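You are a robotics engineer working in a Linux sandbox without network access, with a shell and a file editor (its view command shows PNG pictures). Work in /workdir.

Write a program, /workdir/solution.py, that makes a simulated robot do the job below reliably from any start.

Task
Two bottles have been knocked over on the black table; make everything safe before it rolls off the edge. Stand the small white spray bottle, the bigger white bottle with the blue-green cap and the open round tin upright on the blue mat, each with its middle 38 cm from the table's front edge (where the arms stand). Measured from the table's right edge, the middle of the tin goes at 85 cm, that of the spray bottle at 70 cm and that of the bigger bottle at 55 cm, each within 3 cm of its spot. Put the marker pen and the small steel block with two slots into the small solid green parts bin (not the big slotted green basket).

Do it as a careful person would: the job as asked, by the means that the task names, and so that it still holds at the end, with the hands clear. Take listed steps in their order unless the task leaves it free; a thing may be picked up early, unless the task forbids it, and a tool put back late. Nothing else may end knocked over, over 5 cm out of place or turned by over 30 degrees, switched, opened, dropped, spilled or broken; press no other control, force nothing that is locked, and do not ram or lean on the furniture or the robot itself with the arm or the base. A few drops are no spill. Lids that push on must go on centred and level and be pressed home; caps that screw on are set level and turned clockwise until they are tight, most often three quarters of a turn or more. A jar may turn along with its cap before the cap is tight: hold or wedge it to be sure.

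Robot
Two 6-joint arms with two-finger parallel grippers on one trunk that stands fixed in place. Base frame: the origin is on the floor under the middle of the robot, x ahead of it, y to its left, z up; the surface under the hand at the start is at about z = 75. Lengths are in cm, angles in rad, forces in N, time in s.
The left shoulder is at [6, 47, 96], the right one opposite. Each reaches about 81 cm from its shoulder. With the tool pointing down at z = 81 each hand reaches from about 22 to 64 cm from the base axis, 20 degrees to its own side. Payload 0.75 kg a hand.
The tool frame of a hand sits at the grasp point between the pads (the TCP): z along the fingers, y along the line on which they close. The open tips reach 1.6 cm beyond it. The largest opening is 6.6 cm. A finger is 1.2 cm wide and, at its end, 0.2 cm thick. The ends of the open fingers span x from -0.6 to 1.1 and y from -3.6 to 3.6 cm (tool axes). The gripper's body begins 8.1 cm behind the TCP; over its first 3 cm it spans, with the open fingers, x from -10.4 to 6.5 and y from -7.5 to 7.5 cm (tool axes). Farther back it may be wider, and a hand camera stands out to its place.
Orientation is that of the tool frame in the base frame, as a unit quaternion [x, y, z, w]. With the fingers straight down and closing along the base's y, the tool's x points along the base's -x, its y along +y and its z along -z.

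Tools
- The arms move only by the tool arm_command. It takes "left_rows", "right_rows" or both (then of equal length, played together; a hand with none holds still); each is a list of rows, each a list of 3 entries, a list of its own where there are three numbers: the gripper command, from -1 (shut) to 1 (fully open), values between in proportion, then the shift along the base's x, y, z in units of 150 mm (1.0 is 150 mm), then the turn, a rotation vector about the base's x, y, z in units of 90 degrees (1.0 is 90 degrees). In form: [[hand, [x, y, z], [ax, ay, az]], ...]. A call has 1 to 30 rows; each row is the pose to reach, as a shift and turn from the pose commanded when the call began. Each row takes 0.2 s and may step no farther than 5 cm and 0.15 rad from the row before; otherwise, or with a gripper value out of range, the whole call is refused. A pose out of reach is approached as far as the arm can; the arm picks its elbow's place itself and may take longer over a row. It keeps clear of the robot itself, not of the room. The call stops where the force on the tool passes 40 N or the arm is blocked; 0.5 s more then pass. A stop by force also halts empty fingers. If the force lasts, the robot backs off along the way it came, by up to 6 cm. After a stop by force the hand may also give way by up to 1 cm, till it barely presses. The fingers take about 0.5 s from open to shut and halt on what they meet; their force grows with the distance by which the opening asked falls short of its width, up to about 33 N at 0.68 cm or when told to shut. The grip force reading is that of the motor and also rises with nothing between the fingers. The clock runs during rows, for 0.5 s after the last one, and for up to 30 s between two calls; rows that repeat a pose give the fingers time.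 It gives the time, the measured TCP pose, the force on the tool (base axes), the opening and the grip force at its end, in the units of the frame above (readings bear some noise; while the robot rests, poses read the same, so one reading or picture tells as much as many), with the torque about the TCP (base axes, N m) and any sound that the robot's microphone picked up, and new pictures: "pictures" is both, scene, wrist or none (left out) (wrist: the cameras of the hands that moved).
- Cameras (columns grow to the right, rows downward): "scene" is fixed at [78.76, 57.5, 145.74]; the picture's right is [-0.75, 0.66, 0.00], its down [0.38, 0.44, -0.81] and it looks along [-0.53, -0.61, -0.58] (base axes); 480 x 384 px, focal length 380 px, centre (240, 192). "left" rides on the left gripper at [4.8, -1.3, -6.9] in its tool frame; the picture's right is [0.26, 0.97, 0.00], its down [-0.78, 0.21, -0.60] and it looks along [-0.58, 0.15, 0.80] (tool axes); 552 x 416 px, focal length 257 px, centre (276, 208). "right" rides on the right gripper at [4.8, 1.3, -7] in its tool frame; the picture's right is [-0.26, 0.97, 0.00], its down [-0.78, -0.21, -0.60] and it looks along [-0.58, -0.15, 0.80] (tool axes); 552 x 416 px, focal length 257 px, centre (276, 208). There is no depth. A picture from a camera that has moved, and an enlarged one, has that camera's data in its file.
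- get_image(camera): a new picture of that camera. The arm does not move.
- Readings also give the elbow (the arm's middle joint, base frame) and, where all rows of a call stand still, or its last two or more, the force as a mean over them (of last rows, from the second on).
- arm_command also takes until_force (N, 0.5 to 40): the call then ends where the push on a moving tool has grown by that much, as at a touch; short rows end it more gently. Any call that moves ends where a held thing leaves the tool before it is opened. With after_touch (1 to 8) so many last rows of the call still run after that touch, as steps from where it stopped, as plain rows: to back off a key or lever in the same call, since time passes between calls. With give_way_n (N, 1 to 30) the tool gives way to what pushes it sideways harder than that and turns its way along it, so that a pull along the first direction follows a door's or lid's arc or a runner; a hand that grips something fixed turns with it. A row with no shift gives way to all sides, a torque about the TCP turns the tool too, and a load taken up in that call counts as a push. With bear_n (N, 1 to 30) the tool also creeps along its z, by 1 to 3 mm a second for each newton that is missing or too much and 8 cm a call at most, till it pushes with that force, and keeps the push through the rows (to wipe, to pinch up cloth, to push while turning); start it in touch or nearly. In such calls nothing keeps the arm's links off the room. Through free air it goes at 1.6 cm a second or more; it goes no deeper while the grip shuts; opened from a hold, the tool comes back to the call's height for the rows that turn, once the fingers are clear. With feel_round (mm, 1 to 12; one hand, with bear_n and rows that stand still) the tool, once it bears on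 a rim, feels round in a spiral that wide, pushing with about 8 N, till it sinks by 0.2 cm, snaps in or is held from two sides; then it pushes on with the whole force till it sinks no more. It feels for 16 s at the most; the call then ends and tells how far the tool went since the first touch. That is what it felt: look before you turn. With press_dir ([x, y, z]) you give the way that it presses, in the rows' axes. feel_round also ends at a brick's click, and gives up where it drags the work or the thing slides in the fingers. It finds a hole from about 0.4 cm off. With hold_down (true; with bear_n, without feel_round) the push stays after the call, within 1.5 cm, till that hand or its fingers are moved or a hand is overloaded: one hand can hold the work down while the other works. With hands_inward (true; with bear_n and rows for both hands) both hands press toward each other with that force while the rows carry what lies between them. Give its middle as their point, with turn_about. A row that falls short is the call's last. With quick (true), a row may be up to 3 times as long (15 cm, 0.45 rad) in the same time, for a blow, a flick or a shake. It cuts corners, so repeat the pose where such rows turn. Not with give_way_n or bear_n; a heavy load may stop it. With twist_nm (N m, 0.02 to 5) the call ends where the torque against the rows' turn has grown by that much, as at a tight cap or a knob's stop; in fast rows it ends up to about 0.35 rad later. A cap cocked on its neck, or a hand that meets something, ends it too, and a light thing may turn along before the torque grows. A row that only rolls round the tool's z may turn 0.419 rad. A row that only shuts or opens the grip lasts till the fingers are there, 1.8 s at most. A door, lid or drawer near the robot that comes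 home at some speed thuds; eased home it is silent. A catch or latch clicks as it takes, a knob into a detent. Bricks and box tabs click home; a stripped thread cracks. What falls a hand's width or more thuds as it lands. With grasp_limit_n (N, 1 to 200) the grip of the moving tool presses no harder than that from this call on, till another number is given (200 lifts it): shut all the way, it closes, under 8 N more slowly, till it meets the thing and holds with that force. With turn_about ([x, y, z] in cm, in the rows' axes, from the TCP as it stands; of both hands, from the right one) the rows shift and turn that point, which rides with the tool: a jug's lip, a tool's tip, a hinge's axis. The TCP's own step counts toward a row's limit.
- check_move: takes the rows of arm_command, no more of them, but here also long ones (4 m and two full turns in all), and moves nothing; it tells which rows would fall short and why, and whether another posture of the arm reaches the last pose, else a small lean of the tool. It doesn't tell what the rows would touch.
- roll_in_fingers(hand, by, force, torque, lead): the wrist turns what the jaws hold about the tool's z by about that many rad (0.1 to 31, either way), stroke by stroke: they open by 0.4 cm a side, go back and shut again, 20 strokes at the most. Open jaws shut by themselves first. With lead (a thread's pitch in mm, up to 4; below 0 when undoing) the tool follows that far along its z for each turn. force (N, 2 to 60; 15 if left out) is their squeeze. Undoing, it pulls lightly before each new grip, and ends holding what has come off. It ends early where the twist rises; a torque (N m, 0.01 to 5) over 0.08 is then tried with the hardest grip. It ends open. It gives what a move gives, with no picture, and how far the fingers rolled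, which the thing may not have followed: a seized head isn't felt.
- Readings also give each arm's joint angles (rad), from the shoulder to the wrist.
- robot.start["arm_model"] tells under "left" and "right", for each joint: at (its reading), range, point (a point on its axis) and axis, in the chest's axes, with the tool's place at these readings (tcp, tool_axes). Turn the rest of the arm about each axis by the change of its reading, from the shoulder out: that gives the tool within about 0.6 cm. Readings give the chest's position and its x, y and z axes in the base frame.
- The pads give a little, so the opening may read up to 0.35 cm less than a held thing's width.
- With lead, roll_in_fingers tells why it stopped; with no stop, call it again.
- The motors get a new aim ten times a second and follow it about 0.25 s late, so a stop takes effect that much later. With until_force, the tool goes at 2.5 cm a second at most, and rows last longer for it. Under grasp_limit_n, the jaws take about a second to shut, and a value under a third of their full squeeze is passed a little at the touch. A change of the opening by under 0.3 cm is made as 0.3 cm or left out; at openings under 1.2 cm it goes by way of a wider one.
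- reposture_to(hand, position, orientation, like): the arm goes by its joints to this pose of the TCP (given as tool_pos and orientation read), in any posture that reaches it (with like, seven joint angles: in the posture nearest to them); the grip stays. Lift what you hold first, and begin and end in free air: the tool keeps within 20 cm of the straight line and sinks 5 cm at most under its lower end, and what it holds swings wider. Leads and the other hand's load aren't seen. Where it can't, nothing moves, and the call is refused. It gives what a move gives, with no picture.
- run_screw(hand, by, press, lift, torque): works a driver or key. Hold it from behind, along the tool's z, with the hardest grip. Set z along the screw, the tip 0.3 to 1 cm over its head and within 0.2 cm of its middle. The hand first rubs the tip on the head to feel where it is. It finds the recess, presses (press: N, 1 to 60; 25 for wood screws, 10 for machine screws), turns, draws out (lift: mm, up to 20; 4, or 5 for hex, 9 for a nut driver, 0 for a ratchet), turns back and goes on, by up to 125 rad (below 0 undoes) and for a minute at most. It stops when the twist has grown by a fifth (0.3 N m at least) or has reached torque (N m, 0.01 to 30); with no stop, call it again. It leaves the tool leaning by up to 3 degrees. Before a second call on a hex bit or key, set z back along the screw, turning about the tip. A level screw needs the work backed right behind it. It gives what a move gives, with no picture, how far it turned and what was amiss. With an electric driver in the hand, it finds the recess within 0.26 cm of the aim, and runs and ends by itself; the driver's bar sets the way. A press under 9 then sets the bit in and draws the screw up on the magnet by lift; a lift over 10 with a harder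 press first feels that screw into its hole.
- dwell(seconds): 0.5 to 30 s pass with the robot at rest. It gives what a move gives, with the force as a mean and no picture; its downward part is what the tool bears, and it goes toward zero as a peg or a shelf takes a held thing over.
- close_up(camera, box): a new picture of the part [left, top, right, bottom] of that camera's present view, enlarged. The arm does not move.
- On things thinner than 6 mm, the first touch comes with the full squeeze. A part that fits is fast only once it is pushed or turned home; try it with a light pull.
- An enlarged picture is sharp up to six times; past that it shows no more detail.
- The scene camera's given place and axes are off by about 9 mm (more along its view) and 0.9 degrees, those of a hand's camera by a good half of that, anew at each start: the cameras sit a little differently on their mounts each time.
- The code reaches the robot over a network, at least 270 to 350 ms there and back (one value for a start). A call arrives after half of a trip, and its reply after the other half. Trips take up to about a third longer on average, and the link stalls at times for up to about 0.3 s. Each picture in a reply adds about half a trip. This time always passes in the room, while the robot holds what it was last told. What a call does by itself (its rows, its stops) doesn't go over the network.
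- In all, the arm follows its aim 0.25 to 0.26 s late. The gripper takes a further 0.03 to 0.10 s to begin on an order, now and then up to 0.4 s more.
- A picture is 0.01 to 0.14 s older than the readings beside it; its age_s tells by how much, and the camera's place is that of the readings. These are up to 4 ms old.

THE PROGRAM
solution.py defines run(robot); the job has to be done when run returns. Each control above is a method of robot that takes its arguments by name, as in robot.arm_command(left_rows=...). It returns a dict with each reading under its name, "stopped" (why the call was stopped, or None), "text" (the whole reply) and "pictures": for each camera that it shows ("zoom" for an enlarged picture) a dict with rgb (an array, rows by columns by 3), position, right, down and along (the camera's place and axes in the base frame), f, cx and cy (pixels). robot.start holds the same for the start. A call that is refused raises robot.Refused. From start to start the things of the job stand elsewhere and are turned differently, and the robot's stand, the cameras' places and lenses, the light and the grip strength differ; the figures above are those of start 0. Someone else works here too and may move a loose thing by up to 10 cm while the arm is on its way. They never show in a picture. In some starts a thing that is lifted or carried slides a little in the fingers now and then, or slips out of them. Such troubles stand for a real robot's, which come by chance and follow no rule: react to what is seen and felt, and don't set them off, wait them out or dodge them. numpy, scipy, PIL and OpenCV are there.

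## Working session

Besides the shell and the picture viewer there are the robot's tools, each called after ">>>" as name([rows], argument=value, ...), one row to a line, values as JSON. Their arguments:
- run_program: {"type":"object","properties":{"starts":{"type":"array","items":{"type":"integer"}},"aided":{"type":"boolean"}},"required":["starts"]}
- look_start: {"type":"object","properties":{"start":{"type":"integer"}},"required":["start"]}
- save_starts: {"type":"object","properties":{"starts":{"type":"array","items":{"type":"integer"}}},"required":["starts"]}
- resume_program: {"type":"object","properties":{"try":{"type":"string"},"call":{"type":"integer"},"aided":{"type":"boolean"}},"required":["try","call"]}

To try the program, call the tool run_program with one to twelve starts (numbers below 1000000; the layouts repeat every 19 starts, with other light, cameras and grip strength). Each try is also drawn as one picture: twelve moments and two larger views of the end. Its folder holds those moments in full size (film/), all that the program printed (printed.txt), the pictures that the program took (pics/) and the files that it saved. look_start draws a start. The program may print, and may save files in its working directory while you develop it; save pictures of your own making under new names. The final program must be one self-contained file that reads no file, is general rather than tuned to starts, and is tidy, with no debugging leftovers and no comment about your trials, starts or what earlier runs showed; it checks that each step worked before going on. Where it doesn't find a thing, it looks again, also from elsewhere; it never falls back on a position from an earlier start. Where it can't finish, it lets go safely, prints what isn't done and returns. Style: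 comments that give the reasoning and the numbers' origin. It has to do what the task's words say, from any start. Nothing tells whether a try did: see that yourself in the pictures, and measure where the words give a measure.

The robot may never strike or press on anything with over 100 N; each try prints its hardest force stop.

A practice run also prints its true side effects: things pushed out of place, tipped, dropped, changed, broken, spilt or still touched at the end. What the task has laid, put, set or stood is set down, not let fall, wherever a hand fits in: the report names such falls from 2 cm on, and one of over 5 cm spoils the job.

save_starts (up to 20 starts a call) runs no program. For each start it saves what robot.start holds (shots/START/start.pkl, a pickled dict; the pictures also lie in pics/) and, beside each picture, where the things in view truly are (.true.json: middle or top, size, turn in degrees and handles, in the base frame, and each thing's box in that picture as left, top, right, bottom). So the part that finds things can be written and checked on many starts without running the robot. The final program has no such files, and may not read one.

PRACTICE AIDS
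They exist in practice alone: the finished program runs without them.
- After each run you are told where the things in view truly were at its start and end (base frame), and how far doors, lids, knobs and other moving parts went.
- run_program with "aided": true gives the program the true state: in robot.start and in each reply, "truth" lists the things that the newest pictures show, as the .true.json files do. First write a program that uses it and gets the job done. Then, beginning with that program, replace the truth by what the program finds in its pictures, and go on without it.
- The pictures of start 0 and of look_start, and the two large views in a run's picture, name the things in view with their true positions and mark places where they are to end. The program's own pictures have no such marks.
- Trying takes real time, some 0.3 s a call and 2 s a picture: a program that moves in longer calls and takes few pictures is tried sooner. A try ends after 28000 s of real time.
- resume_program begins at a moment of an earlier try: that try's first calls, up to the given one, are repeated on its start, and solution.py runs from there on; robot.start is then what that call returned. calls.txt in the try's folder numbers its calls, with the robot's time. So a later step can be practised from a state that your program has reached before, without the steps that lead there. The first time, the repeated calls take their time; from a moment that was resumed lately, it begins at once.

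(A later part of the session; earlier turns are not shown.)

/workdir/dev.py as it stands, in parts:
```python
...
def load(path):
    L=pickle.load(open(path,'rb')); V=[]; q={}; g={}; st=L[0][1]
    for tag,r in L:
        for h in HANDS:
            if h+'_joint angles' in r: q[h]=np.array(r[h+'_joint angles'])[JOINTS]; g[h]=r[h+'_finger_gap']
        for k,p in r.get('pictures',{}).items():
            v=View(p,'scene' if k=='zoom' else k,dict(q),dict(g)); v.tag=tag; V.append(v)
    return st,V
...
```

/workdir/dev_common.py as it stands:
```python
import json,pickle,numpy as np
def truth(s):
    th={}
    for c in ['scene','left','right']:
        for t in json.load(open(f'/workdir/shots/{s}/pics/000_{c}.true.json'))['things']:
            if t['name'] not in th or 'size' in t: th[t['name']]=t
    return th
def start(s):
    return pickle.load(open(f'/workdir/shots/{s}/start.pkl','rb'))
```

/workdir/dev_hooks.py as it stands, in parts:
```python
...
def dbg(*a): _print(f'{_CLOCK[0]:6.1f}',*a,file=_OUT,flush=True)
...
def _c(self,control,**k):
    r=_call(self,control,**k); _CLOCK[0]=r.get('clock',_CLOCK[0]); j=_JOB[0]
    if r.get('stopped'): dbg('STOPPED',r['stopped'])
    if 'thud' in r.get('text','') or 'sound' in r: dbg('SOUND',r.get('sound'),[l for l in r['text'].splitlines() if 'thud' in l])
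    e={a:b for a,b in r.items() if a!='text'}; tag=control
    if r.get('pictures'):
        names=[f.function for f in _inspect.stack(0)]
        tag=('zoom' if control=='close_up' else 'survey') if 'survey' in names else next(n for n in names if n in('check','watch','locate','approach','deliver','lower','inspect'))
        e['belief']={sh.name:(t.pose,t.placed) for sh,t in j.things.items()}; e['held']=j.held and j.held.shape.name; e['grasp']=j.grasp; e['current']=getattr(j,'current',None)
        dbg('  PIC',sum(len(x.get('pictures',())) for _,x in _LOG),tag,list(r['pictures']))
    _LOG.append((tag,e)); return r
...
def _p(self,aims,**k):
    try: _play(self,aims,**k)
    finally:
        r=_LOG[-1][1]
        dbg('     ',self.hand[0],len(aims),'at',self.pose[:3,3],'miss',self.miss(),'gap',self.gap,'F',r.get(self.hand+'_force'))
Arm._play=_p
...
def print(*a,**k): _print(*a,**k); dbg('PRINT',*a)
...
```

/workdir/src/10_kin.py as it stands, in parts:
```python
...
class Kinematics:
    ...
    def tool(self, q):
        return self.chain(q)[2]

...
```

```bash
cd /workdir && sed -n 257,420p runs/011_start41/dbg.txt | grep -v "fit \|PIC" | cut -c1-170
```

```text
 276.5       l 5 at [24.49 26.96 99.9 ] miss [ 0.21 -0.28 -2.09] gap 2.56 F [0.3, -1.7, -9.4]
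 277.9       l 2 at [24.42 26.96 99.96] miss [ 0.14 -0.28 -2.04] gap 6.56 F [0.8, -1.5, -8.3]
 282.8       l 15 at [31.61 26.86 99.6 ] miss [ 0.26 -0.1  -2.4 ] gap 6.56 F [-10.2, 7.5, -5.0]
 282.8     search tin 4 0.87/379[27.7 23.5 78.3]
 282.8 NOTE tin [27.71 23.48 78.3 ] upright placed False [50.94 23.93]
 282.8 MOVE tin [27.71 23.48 78.3 ] upright left cost 0.5 t0 open 2.5 stop None
 293.9       l 37 at [31.32 24.3  87.53] miss [ 0.23 -0.08 -2.47] gap 6.56 F [2.7, -1.6, 6.2]
 295.4       l 2 at [31.18 24.42 87.29] miss [ 0.09  0.04 -2.71] gap 2.56 F [4.3, -2.2, 4.6]
 295.4 PRINT Trouble: the left hand is 2.7 cm off its way.
 297.5       l 6 at [31.43 24.66 94.49] miss [ 0.36 -0.16 -1.79] gap 2.56 F [-1.4, -0.9, -9.3]
 300.1       l 5 at [ 24.68  23.55 100.17] miss [ 0.36  0.08 -2.1 ] gap 2.56 F [9.2, -8.6, 1.3]
 301.6       l 2 at [ 24.43  23.6  100.11] miss [ 0.11  0.13 -2.15] gap 6.56 F [6.3, -5.5, -0.9]
 305.0       l 6 at [17.44 28.31 97.89] miss [-0.08  0.17 -2.01] gap 6.56 F [0.6, -9.4, 5.8]
 305.0     search tin 4 0.85/391[27.7 23.6 78.3] 0.19/162[41.1 26.9 78.6] 0.12/198[42.4 26.5 78.7]
 305.0 NOTE tin [27.67 23.57 78.3 ] upright placed False [50.94 23.93]
 305.0 MOVE marker pen [33.31  2.36 75.85] lying right cost 1.4 t90 open 3.9 stop None
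 313.2       l 27 at [ 26.36  62.15 105.38] miss [ 0.37  0.15 -2.62] gap 6.56 F [-9.0, -5.7, -7.4]
 318.9       r 24 at [33.67  2.04 85.99] miss [ 0.21 -0.11  0.24] gap 6.6 F [-14.3, -24.2, 0.2]
 320.3       r 2 at [33.56  2.27 86.05] miss [0.1  0.12 0.3 ] gap 3.9 F [-6.8, -12.8, 1.6]
 321.4       r 1 at [33.56  2.27 85.82] miss [0.1  0.12 0.07] gap 3.9 F [4.3, 5.4, 5.2]
 323.6       r 3 at [33.55  2.48 82.86] miss [0.05 0.23 0.11] gap 3.9 F [4.1, 6.9, 3.9]
 324.6       r 1 at [33.42  2.21 82.16] miss [-0.07 -0.03 -0.59] gap 3.9 F [15.7, 28.1, -3.7]
 325.7       r 1 at [33.47  2.3  82.55] miss [-0.02  0.05 -0.2 ] gap 3.9 F [13.3, 25.7, -4.2]
 326.7       r 1 at [33.44  2.25 82.66] miss [-0.05  0.01 -0.09] gap 3.9 F [13.0, 24.1, -4.5]
 328.9       r 3 at [33.29  2.06 80.1 ] miss [-0.19 -0.11  0.35] gap 3.9 F [2.8, 6.1, 4.5]
 329.9       r 1 at [33.43  2.19 79.77] miss [-0.05  0.02  0.02] gap 3.9 F [-12.2, -22.6, 3.2]
 331.9       r 3 at [33.42  2.17 76.7 ] miss [-0.06 -0.05 -0.05] gap 3.9 F [1.4, 3.2, 4.3]
 334.1       r 2 at [33.4   2.13 76.59] miss [-0.08 -0.09 -0.16] gap 1.56 F [-0.7, -0.8, 5.9]
 335.5       r 3 at [33.35  2.12 80.31] miss [-0.05 -0.01  0.22] gap 1.56 F [0.4, 0.8, -7.7]
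 340.6       r 21 at [ 26.64 -40.14  86.81] miss [-0.03  0.01  0.16] gap 1.56 F [12.2, 5.7, -2.4]
 340.6 LOWER
 343.3       r 1 at [ 26.59 -40.24  86.55] miss [-0.22 -0.2   0.11] gap 1.56 F [1.5, -1.4, 7.5]
 344.9       r 4 at [ 26.75 -40.15  82.67] miss [-0.06 -0.11  0.23] gap 1.56 F [2.1, 2.8, 7.4]
 347.1       r 4 at [ 26.91 -40.1   78.22] miss [ 0.1  -0.06  0.08] gap 1.56 F [5.0, 1.1, 7.5]
 348.1       r 1 at [ 26.82 -40.09  78.04] miss [ 0.01 -0.04  0.1 ] gap 1.56 F [4.6, 0.5, 8.2]
 349.2       r 1 at [ 26.89 -40.09  77.8 ] miss [ 0.07 -0.04  0.06] gap 1.56 F [4.6, 1.4, 7.9]
 350.2       r 1 at [ 26.86 -40.1   77.7 ] miss [ 0.04 -0.06  0.16] gap 1.56 F [4.5, 0.0, 7.6]
 351.3       r 1 at [ 26.73 -40.05  77.53] miss [-0.08 -0.01  0.18] gap 1.56 F [3.2, 0.3, 7.2]
 352.4       r 1 at [ 26.75 -40.06  77.27] miss [-0.06 -0.01  0.13] gap 1.56 F [2.8, 2.4, 7.1]
 353.5       r 1 at [ 26.66 -40.1   77.01] miss [-0.15 -0.06  0.06] gap 1.56 F [2.6, 1.0, 10.6]
 354.5       r 1 at [ 26.75 -40.09  76.95] miss [-0.07 -0.05  0.2 ] gap 1.56 F [-0.3, 1.2, 17.6]
 355.6       r 1 at [ 26.78 -40.09  76.95] miss [-0.03 -0.04  0.4 ] gap 1.56 F [0.2, -0.9, 24.9]
 356.6       r 1 at [ 26.41 -40.19  76.94] miss [-0.41 -0.14  0.25] gap 1.56 F [-0.4, -0.9, -8.8]
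 356.6 TOUCH at [-0.41 -0.14  0.  ]
 358.9       r 2 at [ 26.35 -40.14  76.94] miss [-0.47 -0.09  0.25] gap 2.56 F [-4.0, 0.6, -0.8]
 361.4       r 8 at [ 26.18 -40.17  86.1 ] miss [-0.13 -0.16  0.16] gap 2.56 F [0.1, -0.7, -13.2]
 361.4     search marker pen 1 0.83/64[ 26.1 -40.1  76.4] 0.79/57[ 28.2 -43.5  76.5]
 361.4 NOTE marker pen [ 26.11 -40.05  76.44] lying placed True None
 361.4 MOVE steel block [ 39.48 -19.56  76.  ] upright right cost 0.8 t0 open 6.2 stop None
 365.4       r 8 at [ 39.62 -19.91  85.84] miss [ 0.14 -0.35 -0.01] gap 2.56 F [-12.3, -10.6, -0.3]
 366.9       r 2 at [ 39.66 -19.71  85.8 ] miss [ 0.18 -0.16 -0.05] gap 6.16 F [-8.3, -8.1, 1.4]
 367.9       r 1 at [ 39.78 -19.5   86.01] miss [0.3  0.05 0.16] gap 6.16 F [15.0, 11.2, -2.4]
 369.1       r 1 at [ 39.53 -19.47  85.96] miss [0.05 0.08 0.11] gap 6.16 F [10.6, 8.6, -5.5]
 371.4       r 3 at [ 39.24 -19.62  82.95] miss [-0.23 -0.1   0.1 ] gap 6.16 F [3.3, 2.9, 6.2]
 372.4       r 1 at [ 39.08 -19.64  82.52] miss [-0.39 -0.12 -0.33] gap 6.16 F [-11.7, -11.3, 1.6]
 373.5       r 1 at [ 39.26 -19.49  82.74] miss [-0.21  0.03 -0.11] gap 6.16 F [-10.7, -10.9, 1.1]
 374.6       r 1 at [ 39.34 -19.43  82.83] miss [-0.13  0.09 -0.02] gap 6.16 F [-12.6, -10.3, 0.7]
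 376.6       r 3 at [ 39.34 -19.51  80.02] miss [-0.14  0.    0.17] gap 6.16 F [3.3, 4.1, 5.0]
 377.6       r 1 at [ 39.3  -19.54  79.82] miss [-0.18 -0.03 -0.03] gap 6.16 F [3.1, 3.7, 6.7]
 379.9       r 3 at [ 39.21 -19.69  76.84] miss [-0.22 -0.16 -0.01] gap 6.16 F [1.4, 0.5, 4.3]
 381.1       r 1 at [ 39.22 -19.68  76.78] miss [-0.22 -0.16 -0.07] gap 6.16 F [-10.7, -9.0, 3.9]
 382.1       r 1 at [ 39.61 -19.4   76.74] miss [ 0.17  0.13 -0.11] gap 6.16 F [-13.3, -10.9, 4.2]
 383.1       r 1 at [ 39.75 -19.21  77.3 ] miss [0.31 0.32 0.45] gap 6.16 F [7.1, 7.0, -8.6]
 385.6       r 2 at [ 39.72 -19.34  77.43] miss [0.29 0.18 0.58] gap 3.96 F [1.9, 1.6, -1.8]
 387.4       r 4 at [ 39.98 -19.17  81.1 ] miss [0.26 0.18 0.17] gap 3.96 F [-0.2, 0.4, -10.9]
 391.5       r 16 at [ 27.09 -40.61  86.91] miss [0.16 0.02 0.16] gap 3.96 F [1.1, 2.3, 6.6]
 392.5       r 1 at [ 27.02 -40.64  86.63] miss [ 0.09  0.   -0.12] gap 3.96 F [2.1, 0.3, 6.5]
 392.5 LOWER
 395.1       r 1 at [ 27.02 -40.36  87.31] miss [ 0.09 -0.01  0.1 ] gap 3.96 F [11.6, 2.8, -5.5]
 396.7       r 4 at [ 26.94 -40.39  83.3 ] miss [ 0.   -0.05  0.1 ] gap 3.96 F [2.9, 0.9, 6.5]
 398.7       r 3 at [ 27.07 -40.36  80.78] miss [ 0.14 -0.01  0.08] gap 3.96 F [2.9, 2.4, 6.0]
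 399.8       r 1 at [ 27.03 -40.37  80.53] miss [ 0.1  -0.02  0.03] gap 3.96 F [2.7, 2.7, 7.2]
 400.8       r 1 at [ 27.   -40.38  80.29] miss [ 0.06 -0.03 -0.01] gap 3.96 F [2.6, -1.2, 7.4]
 401.9       r 1 at [ 26.94 -40.4   80.1 ] miss [ 0.   -0.05  0.  ] gap 3.96 F [1.8, 0.1, 5.7]
 403.0       r 1 at [ 26.95 -40.39  79.92] miss [ 0.02 -0.04  0.02] gap 3.96 F [3.1, 1.2, 6.7]
 404.0       r 1 at [ 26.96 -40.41  79.75] miss [ 0.02 -0.06  0.06] gap 3.96 F [3.2, 1.1, 7.1]
 405.1       r 1 at [ 26.91 -40.38  79.52] miss [-0.02 -0.03  0.02] gap 3.96 F [4.3, -0.7, 6.4]
 406.1       r 1 at [ 26.91 -40.4   79.45] miss [-0.02 -0.05  0.15] gap 3.96 F [2.9, 1.9, 17.4]
 407.1       r 1 at [ 27.1  -40.34  79.45] miss [0.17 0.01 0.36] gap 3.96 F [-1.7, 1.5, 21.0]
 408.2       r 1 at [ 27.14 -40.35  79.48] miss [ 0.2  -0.01  0.25] gap 3.96 F [11.0, 4.5, -11.4]
 408.2 TOUCH at [ 0.2  -0.01  1.78]
 410.5       r 2 at [ 27.15 -40.33  79.51] miss [0.21 0.02 0.27] gap 4.76 F [-4.2, -0.4, 0.5]
 413.0       r 8 at [ 27.11 -40.3   88.93] miss [0.2  0.12 0.43] gap 4.76 F [-0.3, 1.7, -10.7]
 413.0     search steel block 1 0.77/46[ 28.3 -39.9  77.2] 0.52/61[ 28.2 -41.5  76.7] 0.34/61[ 26.7 -41.9  76.8]
 413.0     search steel block 1 0.74/52[ 28.1 -40.   77.4] 0.53/60[ 28.  -41.5  76.9] 0.32/61[ 26.5 -41.9  77.2]
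 413.0 NOTE steel block [ 28.13 -39.96  77.41] upright placed True None
 417.2       r 9 at [ 26.17 -62.08 107.89] miss [ 0.17 -0.08 -0.11] gap 4.76 F [-9.5, 6.3, -7.8]
 417.2 PRINT Not done: the tin is not in its place.
 417.2 END cpu 33.750030192000004
```

```bash
cd /workdir && ls runs/011_start41 && awk '{print substr($0,1,200)}' runs/011_start41/calls.txt | sed -n 60,125p
```

```text
calls.txt
dbg.txt
film
film.png
log.pkl
pics
printed.txt
solution.py
values.pkl
60 134.8 s arm_command
61 135.8 s arm_command
62 136.9 s arm_command
63 137.3 s get_image
64 137.9 s close_up
65 139.4 s arm_command
66 140.7 s arm_command
67 141.8 s arm_command
68 142.9 s arm_command
69 143.9 s arm_command
70 144.9 s arm_command
71 146.2 s arm_command
72 147.6 s arm_command
73 150.3 s arm_command
74 150.6 s get_image
75 151.2 s close_up
76 157.1 s arm_command
77 158.4 s arm_command
78 159.5 s arm_command
79 160.5 s arm_command
80 160.9 s get_image
81 162.7 s arm_command
82 163.2 s get_image
83 164.8 s arm_command
84 165.2 s get_image
85 166.8 s arm_command
86 167.2 s get_image
87 168.8 s arm_command
88 170.8 s arm_command
89 174.1 s arm_command
90 175.1 s arm_command
91 175.5 s get_image
92 175.9 s close_up
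93 177.8 s arm_command
94 178.9 s arm_command
95 180.5 s arm_command
96 181.5 s arm_command
97 181.8 s get_image
98 182.4 s close_up
99 183.3 s close_up
100 184.8 s arm_command
101 186.3 s arm_command
102 187.4 s arm_command
103 188.6 s arm_command
104 190.0 s arm_command
105 192.4 s arm_command
106 192.8 s get_image
107 193.3 s close_up
108 198.2 s arm_command
109 199.7 s arm_command
110 201.7 s arm_command
111 202.0 s close_up
112 204.2 s arm_command
113 205.6 s arm_command
114 206.0 s get_image
115 206.6 s close_up
116 209.0 s arm_command
117 209.3 s get_image
118 209.8 s close_up
119 212.8 s arm_command
120 214.2 s arm_command
121 216.5 s arm_command
122 216.9 s close_up
123 219.0 s arm_command
124 220.5 s arm_command
125 220.9 s get_image
```

```bash
cd /workdir && cat dev.py && python - <<'E'
import pickle
L=pickle.load(open('runs/011_start41/log.pkl','rb'))
for tag,e in L:
    if 165<e.get('clock',0)<200 and tag=='arm_command':
        print(e['clock'],e['left_joint angles'],e['left_tool_pos'],{k:v for k,v in e.items() if not k.startswith(('left','right','chest','clock','pictures'))})
E
```

```text
import sys,pickle,time,glob,os,json
for _f in sorted(glob.glob('/workdir/src/*.py')): exec(compile(open(_f).read(),_f,'exec'))
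np.set_printoptions(precision=2,suppress=True,linewidth=200)
from dev_common import truth,start
def load(path):
    L=pickle.load(open(path,'rb')); V=[]; q={}; g={}; st=L[0][1]
    for tag,r in L:
        for h in HANDS:
            if h+'_joint angles' in r: q[h]=np.array(r[h+'_joint angles'])[JOINTS]; g[h]=r[h+'_finger_gap']
        for k,p in r.get('pictures',{}).items():
            v=View(p,'scene' if k=='zoom' else k,dict(q),dict(g)); v.tag=tag; V.append(v)
    return st,V
def sheet(ims,name,cols=5,w=400):
    ims=[cv2.resize(i,(w,w*3//4),interpolation=cv2.INTER_AREA) for i in ims]
    while len(ims)%cols: ims.append(ims[0]*0)
    cv2.imwrite(f'/workdir/view/{name}.png',np.vstack([np.hstack(ims[i:i+cols]) for i in range(0,len(ims),cols)])[:,:,::-1])
def calibrated(run):
    f=f'/workdir/runs/{run}/cal2.pkl'
    st,V=load(f'/workdir/runs/{run}/log.pkl'); C=Calibration(st)
    S=[v for v in V if v.tag in('start','survey','zoom')]
    if os.path.exists(f): C.values,P=pickle.load(open(f,'rb'))
    else:
        C.fit(S); P=[v.pose for v in S]; pickle.dump((C.values,P),open(f,'wb'))
    for v in V: C.place(v)
    for v,p in zip(S,P): v.pose=p
    return st,V,C
def alltruth(s):
    t={}
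    for k in (s%19+19,s%19): t.update(truth(k))
    return t
def crop(v,c,half,size=160):
    c=np.array(c,float); d=v.depth(c)
    if d<3: return None
    p=v.project(c); k=half*v.f/d*2/size
    if not sample(v.free,p[None])[0]: return None
    M=np.array([[k,0,p[0]-k*size/2],[0,k,p[1]-k*size/2]])
    return cv2.warpAffine(v.rgb,M,(size,size),flags=cv2.INTER_CUBIC|cv2.WARP_INVERSE_MAP)
NAMES={SPRAY:'white spray bottle',REFILL:'refill bottle',TIN:'cream tin',PEN:'marker pen',BLOCK:'gauge block',BIN:'green spare bin'}
def true_pose(shape,t):
    e=t.get(NAMES[shape])
    if e is None: return None
    c=np.array(e['centre']); yaw=np.radians(e['yaw'])
    if shape is PEN: return shape.resting('lying',*c[:2],yaw)
    if shape in(SPRAY,REFILL) and e['tilt']>45:
        top=np.array(t['spray button' if shape is SPRAY else 'refill cap']['centre']); d=top-c; d[2]=0; d/=length(d)
        m=c+d*(1.5 if shape is SPRAY else .2); return shape.resting('lying',*m[:2],np.arctan2(d[1],d[0]))
    return shape.resting('upright',*c[:2],yaw)
def yaw_of(P): return np.degrees(np.arctan2(*(P[1::-1,0] if P[2,2]>.7 else P[1::-1,2])))
def draw(v,shape,pose,im=None,screens=(),col=(255,0,255)):
    im=v.rgb.copy() if im is None else im
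    for c,p,n in outline(v,shape,pose,screens):
        for a,b in zip(v.project(p),n): cv2.line(im,tuple(a.round().astype(int)),tuple((a+3*b).round().astype(int)),col,1)
    return im
RUNS=sorted(os.path.basename(os.path.dirname(f)) for f in glob.glob('/workdir/runs/00[6-9]*/log.pkl')+glob.glob('/workdir/runs/010*/log.pkl'))
def sno(run): return int(run.split('start')[1])
166.8 [1.115, 0.84, 0.0, 1.162, 0.241, 0.445, -0.489] [33.41, -13.57, 83.94] {'stopped': None}
168.8 [1.115, 0.845, 0.0, 1.155, 0.253, 0.45, -0.51] [33.3, -13.68, 83.84] {'stopped': None}
170.8 [1.115, 0.798, 0.0, 1.129, 0.199, 0.529, -0.459] [33.39, -13.59, 86.98] {'stopped': None}
174.1 [0.845, 0.937, 0.0, 0.86, 0.169, 0.653, -0.412] [50.78, -6.5, 87.03] {'stopped': None}
175.1 [0.845, 0.953, 0.0, 0.833, 0.169, 0.66, -0.407] [51.01, -6.74, 87.04] {'stopped': None}
177.8 [0.855, 0.972, 0.0, 0.712, 0.112, 0.77, -0.346] [51.16, -7.34, 89.2] {'stopped': None}
178.9 [0.857, 0.97, 0.0, 0.714, 0.103, 0.777, -0.34] [51.06, -7.24, 89.14] {'stopped': None}
180.5 [0.857, 0.967, 0.0, 0.731, 0.098, 0.771, -0.342] [50.98, -7.02, 88.78] {'stopped': None}
181.5 [0.857, 0.965, 0.0, 0.714, 0.108, 0.766, -0.347] [51.19, -7.4, 89.65] {'stopped': None}
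184.8 [0.855, 0.965, 0.0, 0.733, 0.106, 0.763, -0.349] [51.07, -7.13, 88.92] {'stopped': None}
186.3 [0.855, 0.998, 0.0, 0.73, 0.103, 0.733, -0.337] [51.35, -7.22, 87.06] {'stopped': None}
187.4 [0.855, 1.002, 0.0, 0.728, 0.105, 0.719, -0.337] [51.47, -7.38, 87.06] {'stopped': None}
188.6 [0.857, 1.002, 0.0, 0.73, 0.101, 0.719, -0.346] [51.4, -7.44, 87.09] {'stopped': None}
190.0 [0.857, 0.991, 0.0, 0.73, 0.106, 0.719, -0.358] [51.4, -7.52, 87.73] {'stopped': None}
192.4 [0.843, 0.677, 0.0, 1.124, 0.126, 0.66, -0.382] [48.27, -2.74, 93.36] {'stopped': None}
198.2 [0.822, -0.038, 0.0, 2.272, 0.014, 0.852, 1.48] [25.98, 25.26, 87.75] {'stopped': None}
199.7 [0.819, -0.04, 0.0, 2.276, 0.009, 0.855, 1.487] [25.94, 25.49, 87.75] {'stopped': None}
```

```bash
cd /workdir && python - <<'E'
s=open('dev_hooks.py').read()
s=s.replace("""    if 'thud' in r.get('text','') or 'sound' in r: dbg('SOUND',r.get('sound'),[l for l in r['text'].splitlines() if 'thud' in l])
""","""    odd=[l for l in r.get('text','').splitlines() if l.strip() and not l.startswith(('left_','right_','chest','clock'))]
    if odd and not r.get('pictures'): dbg('TEXT',control,odd)
""")
s=s.replace("""'F',r.get(self.hand+'_force'))""","""'F',r.get(self.hand+'_force'),'cmd',(self.model.tool(self.aim)-self.model.tool(self.q))[:3,3] if self.aim is not None else None,'way',''.join('+' if w>0 else '-' for w in self.way),'L',(1000*np.where(self.way>0,self.learnt[1],self.learnt[-1])).round().astype(int))""")
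open('dev_hooks.py','w').write(s)
E
python build.py dev; cat build.py
```

```text
import sys,glob
s=''.join(open(f).read() for f in sorted(glob.glob('/workdir/src/*.py')))
mode=sys.argv[1]
if mode!='final': s+=f'\nAIDED={mode=="aided"}\n'+open('/workdir/dev_hooks.py').read()
open('/workdir/solution.py','w').write(s); compile(s,'solution.py','exec')
```

>>> run_program(starts=[41])

```text
start 41: the program ran to its end; ended at 336 s after 211 calls; force stops 0; side effects: none; picture: runs/012_start41/film.png
truly, at the start (base frame, cm): white spray bottle middle [38.5, 10.7, 77.2], turned -57.0 degrees; blue mat top [54.0, 5.0, 75.0], turned -90.0 degrees; refill bottle middle [34.0, -13.2, 82.9], turned -90.0 degrees; cream tin middle [28.3, 23.5, 78.3], turned 117.0 degrees; gauge block middle [39.8, -19.7, 76.0], turned -91.0 degrees; green spare bin middle [27.0, -40.2, 78.7], turned -151.0 degrees; marker pen middle [33.8, 2.4, 75.9], turned 124.0 degrees; refill cap middle [34.0, -13.2, 90.4], turned -90.0 degrees; spray head middle [39.3, 11.2, 77.1], turned -57.0 degrees; spray button middle [44.7, 14.7, 77.1], slid to -0.0 (shut 0.0, open 0.5); counter key middle [42.9, -34.0, 80.8], slid to -0.0 (shut 0.0, open 0.6); tally counter middle [42.5, -34.0, 77.3], turned -90.0 degrees
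truly, at the end (base frame, cm): white spray bottle middle [51.3, 9.2, 80.4], turned -120.0 degrees; blue mat top [54.0, 5.0, 75.0], turned -90.0 degrees; refill bottle middle [51.3, -6.4, 82.9], turned -76.0 degrees; cream tin middle [51.2, 24.0, 78.3], turned 124.0 degrees; gauge block middle [27.3, -40.6, 78.1], turned -152.0 degrees; green spare bin middle [27.0, -40.2, 78.8], turned -151.0 degrees; marker pen middle [27.1, -40.0, 76.3], turned 119.0 degrees; parts scale tare button middle [41.4, -57.3, 76.9], slid to -0.0 (shut 0.0, open 0.2); parts scale middle [50.0, -51.8, 75.9], turned -90.0 degrees; reset knob middle [42.7, -36.9, 78.0], turned to -0.0 degrees (shut 0.0, open 360.0); counter key middle [42.9, -34.0, 80.8], slid to -0.0 (shut 0.0, open 0.6); tally counter middle [42.5, -34.0, 77.3], turned -90.0 degrees
truly, parts that move: spray button slides from 0 (shut) to 5 (open) mm: -0 at the start, -0 to -0 on the way, -0 at the end; counter key slides from 0 (shut) to 6 (open) mm: -0 at the start, -0 to -0 on the way, -0 at the end; parts scale tare button slides from 0 (shut) to 2 (open) mm: -0 at the start, -0 to -0 on the way, -0 at the end; reset knob turns from 0 (shut) to 360 (open) degrees: -0 at the start, -0 to -0 on the way, -0 at the end
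All five things are in their places.
```

```bash
cd /workdir && sed -n '/MOVE spray/,/MOVE marker/p' runs/012_start41/dbg.txt | grep -v "fit \|PIC" | cut -c1-190 | sed 's/ at / /; s/gap //'
```

```text
  87.0 MOVE spray bottle [39.24 11.51 77.22] lying left cost 0.9 t60 open 6.6 stop None
 113.7 TEXT arm_command ["left joints allow a turn about the tool's z of: [4.014, -2.094]"]
 113.7       l 18 [42.71 13.63 84.77] miss [ 0.2  -0.   -0.25] 6.6 F [-16.6, 10.9, 2.1] cmd [ 0.18 -0.47  0.86] way ++-+-+ L [0 0 0 0 0 0]
 115.0 TEXT arm_command ["left joints allow a turn about the tool's z of: [4.014, -2.094]"]
 115.0       l 2 [42.71 13.61 84.63] miss [ 0.2  -0.03 -0.39] 6.6 F [-15.2, 10.6, 2.5] cmd [ 0.18 -0.45  1.  ] way ++-+-+ L [0 0 0 0 0 0]
 116.0 TEXT arm_command ["left joints allow a turn about the tool's z of: [4.014, -2.094]"]
 116.0       l 1 [42.43 13.63 84.47] miss [-0.08 -0.01 -0.55] 6.6 F [19.4, -12.5, -3.9] cmd [ 0.35 -0.48  2.68] way +-++-+ L [ 0  0  0  2  1 -1]
 117.1 TEXT arm_command ["left joints allow a turn about the tool's z of: [4.014, -2.094]"]
 117.1       l 1 [42.52 13.57 84.91] miss [ 0.01 -0.06 -0.11] 6.6 F [15.7, -10.2, -5.6] cmd [ 0.3  -0.41  2.63] way +-++-+ L [ 0 -7 -1  2  5 -2]
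 119.2 TEXT arm_command ["left joints allow a turn about the tool's z of: [3.84, -2.094]"]
 119.2       l 3 [41.64 12.75 82.75] miss [ 0.24 -0.02  0.34] 6.6 F [4.7, -1.9, 5.1] cmd [-0.22 -0.26  0.36] way ++++-- L [ 0 -8 -1  2  5  0]
 120.4 TEXT arm_command ["left joints allow a turn about the tool's z of: [3.84, -2.094]"]
 120.4       l 1 [41.48 12.77 82.4 ] miss [ 0.09  0.   -0.02] 6.6 F [-6.2, 4.6, 2.7] cmd [-0.23 -0.27  0.48] way ++++-- L [ 1 -6  4  4  3  3]
 122.4 TEXT arm_command ["left joints allow a turn about the tool's z of: [3.84, -2.094]"]
 122.4       l 3 [40.05 11.85 79.97] miss [-0.01 -0.09  0.15] 6.6 F [4.0, -3.1, 5.1] cmd [-0.12 -0.18  0.31] way ++++-- L [ 1 -6  4  4  3  3]
 124.5 TEXT arm_command ["left joints allow a turn about the tool's z of: [3.84, -2.094]"]
 124.5       l 3 [38.75 11.02 77.31] miss [-0.   -0.09  0.09] 6.6 F [4.1, -1.8, 3.3] cmd [-0.12 -0.18  0.36] way ++++-- L [ 1 -6  4  4  3  3]
 127.0 TEXT arm_command ["left joints allow a turn about the tool's z of: [3.84, -2.094]"]
 127.0       l 2 [38.58 11.07 77.07] miss [-0.17 -0.04 -0.15] 4.08 F [-3.1, 3.5, 4.1] cmd [ 0.06 -0.24  0.6 ] way ++++-- L [ 1 -6  4  4  3  3]
 128.4 TEXT arm_command ["left joints allow a turn about the tool's z of: [4.014, -2.094]"]
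 128.4       l 3 [38.35 11.26 80.15] miss [-0.23  0.19 -0.42] 4.08 F [11.4, -8.2, -8.8] cmd [ 0.48 -0.57  2.66] way +-+-++ L [ 1 -7  4  0  0 -2]
 134.0 TEXT arm_command ["left joints allow a turn about the tool's z of: [4.887, -1.047]"]
 134.0       l 23 [50.72  8.71 84.86] miss [-0.11 -0.22  0.56] 4.08 F [1.9, -4.4, 3.5] cmd [ 0.18 -0.3   0.39] way ++---+ L [ 1 -6  7  0  3 -2]
 135.1 TEXT arm_command ["left joints allow a turn about the tool's z of: [4.887, -1.047]"]
 135.1       l 1 [50.62  8.85 84.03] miss [-0.22 -0.08 -0.27] 4.08 F [-7.9, 13.5, 2.9] cmd [ 0.36 -0.29  0.84] way ++---+ L [-1  3  6 -6  6 -2]
 136.1 TEXT arm_command ["left joints allow a turn about the tool's z of: [4.887, -1.047]"]
 136.1       l 1 [50.75  8.78 84.2 ] miss [-0.08 -0.15 -0.1 ] 4.08 F [-6.2, 11.5, 4.6] cmd [ 0.38 -0.16  0.86] way ++---+ L [ -3   3   4 -11   9   2]
 136.1 LOWER
 138.7 TEXT arm_command ["left joints allow a turn about the tool's z of: [4.887, -1.047]"]
 138.7       l 1 [51.03  8.98 83.85] miss [-0.09  0.02 -0.15] 4.08 F [-10.1, 16.5, 3.6] cmd [ 0.51 -0.16  0.92] way -+--++ L [  0   3   4 -11   0   2]
 140.0 TEXT arm_command ["left joints allow a turn about the tool's z of: [5.061, -1.047]"]
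 140.0       l 2 [51.07  9.3  81.99] miss [-0.05  0.33 -0.21] 4.08 F [-9.9, 13.2, 5.3] cmd [ 0.47 -0.51  0.97] way -+---+ L [  0   3   4 -11   9   2]
 141.0 TEXT arm_command ["left joints allow a turn about the tool's z of: [5.061, -1.047]"]
 141.0       l 1 [51.14  9.14 81.41] miss [ 0.03  0.18 -0.3 ] 4.08 F [-8.4, 10.9, 5.7] cmd [ 0.4  -0.36  1.05] way -+---+ L [  0   3   4 -11   9   2]
 142.1 TEXT arm_command ["left joints allow a turn about the tool's z of: [5.061, -1.047]"]
 142.1       l 1 [51.18  9.02 81.22] miss [0.06 0.06 0.  ] 4.08 F [-5.0, 4.6, 5.5] cmd [ 0.38 -0.25  0.74] way -+---+ L [  0   3   4 -11   9   2]
 143.1 TEXT arm_command ["left joints allow a turn about the tool's z of: [5.061, -0.873]"]
 143.1       l 1 [51.19  9.03 80.96] miss [0.07 0.07 0.24] 4.08 F [-8.3, 10.4, 7.5] cmd [ 0.37 -0.26  0.5 ] way -+---+ L [  0   3   4 -11   9   2]
 144.1 TEXT arm_command ["left joints allow a turn about the tool's z of: [5.061, -1.047]"]
 144.1       l 1 [51.1   9.25 80.92] miss [-0.02  0.29 -0.15] 4.08 F [10.2, -17.1, -11.8] cmd [ 0.38 -0.53  3.04] way --++-- L [ 0 -7  4  4  9  3]
 144.1 TOUCH [-0.02  0.29 -0.08]
 145.5 TEXT arm_command ["left joints allow a turn about the tool's z of: [5.061, -1.047]"]
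 145.5       l 2 [51.11  9.24 81.23] miss [-0.01  0.28  0.16] 6.6 F [9.5, -15.8, -10.1] cmd [ 0.37 -0.51  2.72] way --++-- L [ 0 -7  4  4  9  3]
 148.0 TEXT arm_command ["left joints allow a turn about the tool's z of: [5.061, -0.873]"]
 148.0       l 8 [43.59  7.46 85.69] miss [0.04 0.34 0.05] 6.6 F [9.0, -16.0, -8.3] cmd [ 0.01 -0.49  2.46] way +-++++ L [-3 -7  4  4  0  2]
 148.0 NOTE spray bottle [50.91  9.3  81.9 ] upright placed True [50.83  8.93]
 148.0 MOVE bigger bottle [ 33.68 -13.1   83.1 ] upright left cost 0.3 t40 open 6.6 stop None
 155.1 TEXT arm_command ["left joints allow a turn about the tool's z of: [2.443, -3.491]"]
 155.1       l 22 [31.73 -7.13 90.49] miss [-0.45  0.38 -0.41] 6.6 F [0.9, -3.8, -5.4] cmd [ 0.53 -0.35  3.42] way --++-- L [ 0 -7  4  4  9  3]
 156.4 TEXT arm_command ["left joints allow a turn about the tool's z of: [2.443, -3.491]"]
 156.4       l 2 [31.73 -7.15 90.61] miss [-0.45  0.36 -0.29] 6.6 F [1.6, -3.5, -5.9] cmd [ 0.53 -0.34  3.3 ] way --++-- L [ 0 -7  4  4  9  3]
 157.5 TEXT arm_command ["left joints allow a turn about the tool's z of: [2.443, -3.491]"]
 157.5       l 1 [32.11 -7.36 90.87] miss [-0.07  0.15 -0.02] 6.6 F [-8.1, 15.1, 0.7] cmd [ 0.49 -0.41  0.75] way -+-+-- L [-2  3  4  5  0 -2]
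 159.6 TEXT arm_command ["left joints allow a turn about the tool's z of: [2.443, -3.491]"]
 159.6       l 3 [32.74 -8.87 88.38] miss [ 0.01  0.28 -0.21] 6.6 F [-8.0, 15.4, 2.7] cmd [ 0.13 -0.69  0.96] way ++-+-- L [-3  3  4  5  0 -2]
 160.6 TEXT arm_command ["left joints allow a turn about the tool's z of: [2.443, -3.491]"]
 160.6       l 1 [32.86 -9.28 88.46] miss [ 0.13 -0.13 -0.13] 6.6 F [-8.7, 17.0, 0.7] cmd [ 0.   -0.47  1.04] way ++-+-- L [ 0  5 -4 -1  0  2]
 161.6 TEXT arm_command ["left joints allow a turn about the tool's z of: [2.443, -3.491]"]
 161.6       l 1 [32.74 -9.31 88.54] miss [ 0.01 -0.16 -0.05] 6.6 F [10.3, -18.0, -5.0] cmd [ 0.03 -0.34  3.44] way +-++-- L [ 1 -3 -5 -4  0  6]
 163.7 TEXT arm_command ["left joints allow a turn about the tool's z of: [2.443, -3.491]"]
 163.7       l 3 [ 33.32 -11.02  86.12] miss [ 0.05  0.08 -0.18] 6.6 F [-7.7, 18.2, 1.7] cmd [ 0.08 -0.54  1.18] way ++---+ L [  1   0   2 -11   0   2]
 165.7 TEXT arm_command ["left joints allow a turn about the tool's z of: [2.618, -3.491]"]
 165.7       l 3 [ 33.79 -12.99  83.78] miss [-0.03  0.09 -0.22] 6.6 F [-9.3, 20.5, 2.0] cmd [ 0.06 -0.46  1.15] way ++--++ L [  1   0   2 -11   0   2]
 166.7 TEXT arm_command ["left joints allow a turn about the tool's z of: [2.443, -3.491]"]
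 166.7       l 1 [ 33.82 -13.1   83.78] miss [-0.   -0.03 -0.22] 6.6 F [-4.1, 9.1, 3.9] cmd [ 0.01 -0.43  1.32] way ++-+++ L [ 0 -2  2 -4 -2 -1]
 167.8 TEXT arm_command ["left joints allow a turn about the tool's z of: [2.443, -3.491]"]
 167.8       l 1 [ 33.73 -13.2   83.94] miss [-0.1  -0.12 -0.06] 6.6 F [7.2, -14.6, -7.2] cmd [ 0.23 -0.56  3.85] way +-++++ L [-1 -3 -5  3 -6 -6]
 170.3 TEXT arm_command ["left joints allow a turn about the tool's z of: [2.443, -3.491]"]
 170.3       l 2 [ 33.85 -13.17  84.06] miss [ 0.03 -0.1   0.07] 5.36 F [6.0, -12.9, -0.6] cmd [ 0.1  -0.59  3.73] way +-++++ L [-1 -3 -5  3 -6 -6]
 171.8 TEXT arm_command ["left joints allow a turn about the tool's z of: [2.618, -3.491]"]
 171.8       l 3 [ 33.73 -13.    86.77] miss [-0.12  0.16 -0.79] 5.36 F [0.9, -2.7, -10.6] cmd [ 0.3  -0.7   4.75] way +---++ L [-1 -3  7 -3 -6 -6]
 175.0 TEXT arm_command ["left joints allow a turn about the tool's z of: [2.618, -3.491]"]
 175.0       l 12 [50.79 -5.6  86.83] miss [-0.11  0.47 -0.17] 5.36 F [-20.5, 21.8, -2.3] cmd [ 0.63 -0.44  1.51] way -+--++ L [-2 -6  7 -3 -6 -6]
 176.1 TEXT arm_command ["left joints allow a turn about the tool's z of: [2.618, -3.491]"]
 176.1       l 1 [51.03 -5.81 86.61] miss [ 0.12  0.26 -0.39] 5.36 F [-19.3, 22.5, -0.2] cmd [ 0.46 -0.55  1.86] way -+--++ L [  0   3 -12   1  -4  -2]
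 177.2 TEXT arm_command ["left joints allow a turn about the tool's z of: [2.618, -3.491]"]
 177.2       l 1 [51.02 -6.01 86.79] miss [ 0.11  0.06 -0.21] 5.36 F [-14.7, 15.8, -0.6] cmd [ 0.38 -0.52  1.95] way -+--++ L [  1   1 -15   7  -4  -4]
 178.3 TEXT arm_command ["left joints allow a turn about the tool's z of: [2.618, -3.316]"]
 178.3       l 1 [51.22 -6.17 87.38] miss [ 0.31 -0.1   0.38] 5.36 F [-0.1, 2.2, -8.8] cmd [ 0.27 -0.6   4.78] way ----++ L [  3  -3 -13   4  -4  -3]
 178.3 LOWER
 181.2 TEXT arm_command ["left joints allow a turn about the tool's z of: [2.618, -3.316]"]
 181.2       l 1 [51.17 -6.43 87.07] miss [ 0.12 -0.11  0.33] 5.36 F [-20.6, 25.2, -1.9] cmd [ 0.18 -0.46  1.56] way ++--++ L [ -1  -2 -13   4  -4  -3]
 182.4 TEXT arm_command ["left joints allow a turn about the tool's z of: [2.618, -3.316]"]
 182.4       l 2 [51.11 -6.35 84.79] miss [ 0.06 -0.03 -0.15] 5.36 F [-1.0, 0.6, 2.7] cmd [-0.04 -0.31  1.13] way ++++-- L [-1 -2 -5  3  0  6]
 183.5 TEXT arm_command ["left joints allow a turn about the tool's z of: [2.618, -3.316]"]
 183.5       l 1 [51.11 -6.34 84.24] miss [ 0.06 -0.02 -0.12] 5.36 F [4.8, -4.8, 2.9] cmd [-0.03 -0.32  1.09] way ++++-- L [-1 -2 -5  3  0  6]
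 184.7 TEXT arm_command ["left joints allow a turn about the tool's z of: [2.618, -3.316]"]
 184.7       l 1 [51.16 -6.49 84.2 ] miss [ 0.11 -0.17  0.42] 5.36 F [-6.8, 8.8, 4.2] cmd [-0.06 -0.17  0.55] way ++++-- L [-1 -2 -5  3  0  6]
 185.8 TEXT arm_command ["left joints allow a turn about the tool's z of: [2.618, -3.316]"]
 185.8       l 1 [51.15 -6.47 84.93] miss [ 0.1  -0.15  0.74] 5.36 F [19.1, -20.6, -7.4] cmd [ 0.5  -0.77  4.45] way +---++ L [ -1  -3 -13   4  -4  -3]
 185.8 TOUCH [ 0.1  -0.15  1.19]
 187.2 TEXT arm_command ["left joints allow a turn about the tool's z of: [2.618, -3.316]"]
 187.2       l 2 [51.19 -6.47 85.22] miss [ 0.14 -0.14  1.03] 6.56 F [-1.3, 1.2, -8.0] cmd [ 0.46 -0.78  4.16] way +---++ L [ -1  -3 -13   4  -4  -3]
 189.9 TEXT arm_command ["left joints allow a turn about the tool's z of: [2.618, -3.491]"]
 189.9       l 9 [47.92 -1.89 92.49] miss [-0.39 -0.28  0.27] 6.56 F [17.4, -19.9, -1.0] cmd [0.45 0.09 3.31] way --+++- L [ 3 -3 -5  3 -4  6]
 189.9 NOTE bigger bottle [50.92 -6.1  83.1 ] upright placed True [50.91 -6.07]
 189.9 MOVE tin [27.81 23.43 78.3 ] upright left cost 0.5 t0 open 2.5 stop None
 195.8 TEXT arm_command ["left joints allow a turn about the tool's z of: [4.538, -1.396]"]
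 195.8       l 17 [25.54 25.56 90.17] miss [ 0.2  -0.35  0.17] 6.56 F [8.3, -10.3, -2.8] cmd [-0.07  0.1   0.73] way +-+-++ L [-1 -3 -5  4 -4 -3]
 197.3 TEXT arm_command ["left joints allow a turn about the tool's z of: [4.538, -1.396]"]
 197.3       l 2 [25.55 25.63 90.23] miss [ 0.21 -0.27  0.23] 2.56 F [4.7, -6.0, -4.7] cmd [-0.08  0.02  0.67] way +-+-++ L [-1 -3 -5  4 -4 -3]
 198.3 TEXT arm_command ["left joints allow a turn about the tool's z of: [4.538, -1.396]"]
 198.3       l 1 [25.4  25.79 90.08] miss [ 0.06 -0.11  0.08] 2.56 F [8.0, -9.7, -4.1] cmd [-0.08  0.05  0.66] way +-+-++ L [-2 -3  1  4 -3  0]
 200.4 TEXT arm_command ["left joints allow a turn about the tool's z of: [4.538, -1.396]"]
 200.4       l 3 [25.34 25.9  87.13] miss [ 0.05 -0.05  0.13] 2.56 F [2.3, -1.4, 5.8] cmd [-0.08 -0.01 -0.1 ] way +++--+ L [-2 -2  1  4  0  0]
 202.4 TEXT arm_command ["left joints allow a turn about the tool's z of: [4.538, -1.396]"]
 202.4       l 3 [25.47 25.71 84.13] miss [ 0.22 -0.24  0.13] 2.56 F [0.3, -4.0, 7.4] cmd [-0.24  0.17 -0.09] way +++--+ L [-2 -2  1  4  0  0]
 203.4 TEXT arm_command ["left joints allow a turn about the tool's z of: [4.538, -1.396]"]
 203.4       l 1 [25.17 26.05 83.85] miss [-0.08  0.1  -0.15] 2.56 F [2.7, -3.8, 5.1] cmd [-0.09  0.    0.1 ] way +++--+ L [ 0 -3  7  2  1  4]
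 205.4 TEXT arm_command ["left joints allow a turn about the tool's z of: [4.538, -1.396]"]
 205.4       l 3 [25.15 26.01 81.05] miss [-0.08  0.02  0.04] 2.56 F [3.7, -2.4, 6.8] cmd [-0.1   0.09 -0.08] way +++--+ L [ 0 -3  7  2  1  4]
 207.4 TEXT arm_command ["left joints allow a turn about the tool's z of: [4.538, -1.396]"]
 207.4       l 2 [25.06 26.11 80.97] miss [-0.17  0.12 -0.03] 0.3 F [-1.0, 1.6, 8.1] cmd [-0.01 -0.01 -0.  ] way +++--+ L [ 0 -3  7  2  1  4]
 208.9 TEXT arm_command ["left joints allow a turn about the tool's z of: [4.538, -1.396]"]
 208.9       l 3 [25.54 25.6  84.68] miss [ 0.48 -0.52  0.21] 0.3 F [-0.6, 0.6, -10.8] cmd [ 0.39 -0.54  1.2 ] way +---++ L [  0  -3 -13   2  -3   4]
 211.8 TEXT arm_command ["left joints allow a turn about the tool's z of: [4.538, -1.571]"]
 211.8       l 10 [47.95 25.38 84.56] miss [ 0.23 -0.3   0.56] 0.3 F [-14.4, 8.5, -0.7] cmd [ 0.66 -0.14  0.55] way -+--+- L [  3  -3 -13   2  -3   6]
 212.9 TEXT arm_command ["left joints allow a turn about the tool's z of: [4.538, -1.571]"]
 212.9       l 1 [47.99 25.52 84.1 ] miss [ 0.27 -0.16  0.09] 0.3 F [-13.4, 5.8, 0.3] cmd [ 0.46 -0.07  0.62] way -+--+- L [  0   5 -12   4   4   4]
 213.9 TEXT arm_command ["left joints allow a turn about the tool's z of: [4.538, -1.571]"]
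 213.9       l 1 [47.44 25.8  83.82] miss [-0.28  0.12 -0.18] 0.3 F [15.0, -9.8, -5.9] cmd [ 0.4  -0.03  1.99] way --+-+- L [-1 -3  7  6  2  3]
 215.1 TEXT arm_command ["left joints allow a turn about the tool's z of: [4.363, -1.571]"]
 215.1       l 1 [47.37 25.99 83.82] miss [-0.35  0.31 -0.18] 0.3 F [6.6, -4.3, -5.0] cmd [ 0.75 -0.35  2.13] way --+--- L [-2 -4  5  8  1  1]
 215.1 LOWER
 217.6 TEXT arm_command ["left joints allow a turn about the tool's z of: [4.363, -1.571]"]
 217.6       l 1 [48.18 25.92 84.12] miss [ 0.23 -0.08  0.05] 0.3 F [-16.1, 7.3, -0.2] cmd [ 0.44 -0.1   0.61] way -+-++- L [-2  1 -4  3 -5  1]
 218.9 TEXT arm_command ["left joints allow a turn about the tool's z of: [4.363, -1.571]"]
 218.9       l 2 [47.81 26.07 82.09] miss [-0.15  0.08 -0.19] 0.3 F [3.2, -1.2, 5.2] cmd [0.13 0.08 0.18] way -+++-- L [-2  1  5  3  1  1]
 220.0 TEXT arm_command ["left joints allow a turn about the tool's z of: [4.363, -1.571]"]
 220.0       l 1 [47.81 26.11 81.56] miss [-0.14  0.12 -0.29] 0.3 F [1.7, -1.8, 5.5] cmd [0.12 0.05 0.28] way -+++-- L [-2  1  5  3  1  1]
 221.0 TEXT arm_command ["left joints allow a turn about the tool's z of: [4.363, -1.571]"]
 221.0       l 1 [47.85 26.1  81.19] miss [-0.1   0.1  -0.24] 0.3 F [2.2, -0.5, 5.6] cmd [0.09 0.07 0.23] way -+++-- L [-2  1  5  3  1  1]
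 222.1 TEXT arm_command ["left joints allow a turn about the tool's z of: [4.363, -1.571]"]
 222.1       l 1 [47.91 26.07 81.11] miss [-0.04  0.07  0.11] 0.28 F [5.4, -4.3, 11.5] cmd [ 0.02  0.1  -0.12] way -+++-- L [-2  1  5  3  1  1]
 223.3 TEXT arm_command ["left joints allow a turn about the tool's z of: [4.363, -1.571]"]
 223.3       l 1 [48.03 25.98 81.11] miss [ 0.07 -0.02  0.53] 0.28 F [-0.8, -0.8, 14.3] cmd [-0.09  0.19 -0.54] way -+++-- L [-2  1  5  3  1  1]
 224.3 TEXT arm_command ["left joints allow a turn about the tool's z of: [4.363, -1.571]"]
 224.3       l 1 [48.04 26.01 81.11] miss [0.09 0.01 0.23] 0.3 F [8.3, -5.2, -4.4] cmd [ 0.34 -0.07  1.73] way --+++- L [-2 -4  5  3 -5  1]
 224.3 TOUCH [0.09 0.01 0.03]
 225.7 TEXT arm_command ["left joints allow a turn about the tool's z of: [4.363, -1.571]"]
 225.7       l 2 [48.   26.06 81.1 ] miss [0.05 0.07 0.23] 2.5 F [13.8, -7.6, -3.3] cmd [ 0.38 -0.12  1.73] way --+++- L [-2 -4  5  3 -5  1]
 228.2 TEXT arm_command ["left joints allow a turn about the tool's z of: [4.363, -1.571]"]
 228.2       l 8 [48.37 26.12 90.15] miss [ 0.26 -0.06  0.05] 2.5 F [-2.1, 0.2, -8.2] cmd [ 0.48 -0.15  2.64] way ---++- L [-2 -4 -4  3 -5  1]
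 228.2 NOTE tin [50.7  24.02 78.3 ] upright placed True [50.76 23.93]
 228.2 MOVE marker pen [33.33  2.34 75.85] lying right cost 1.4 t90 open 3.9 stop None
```

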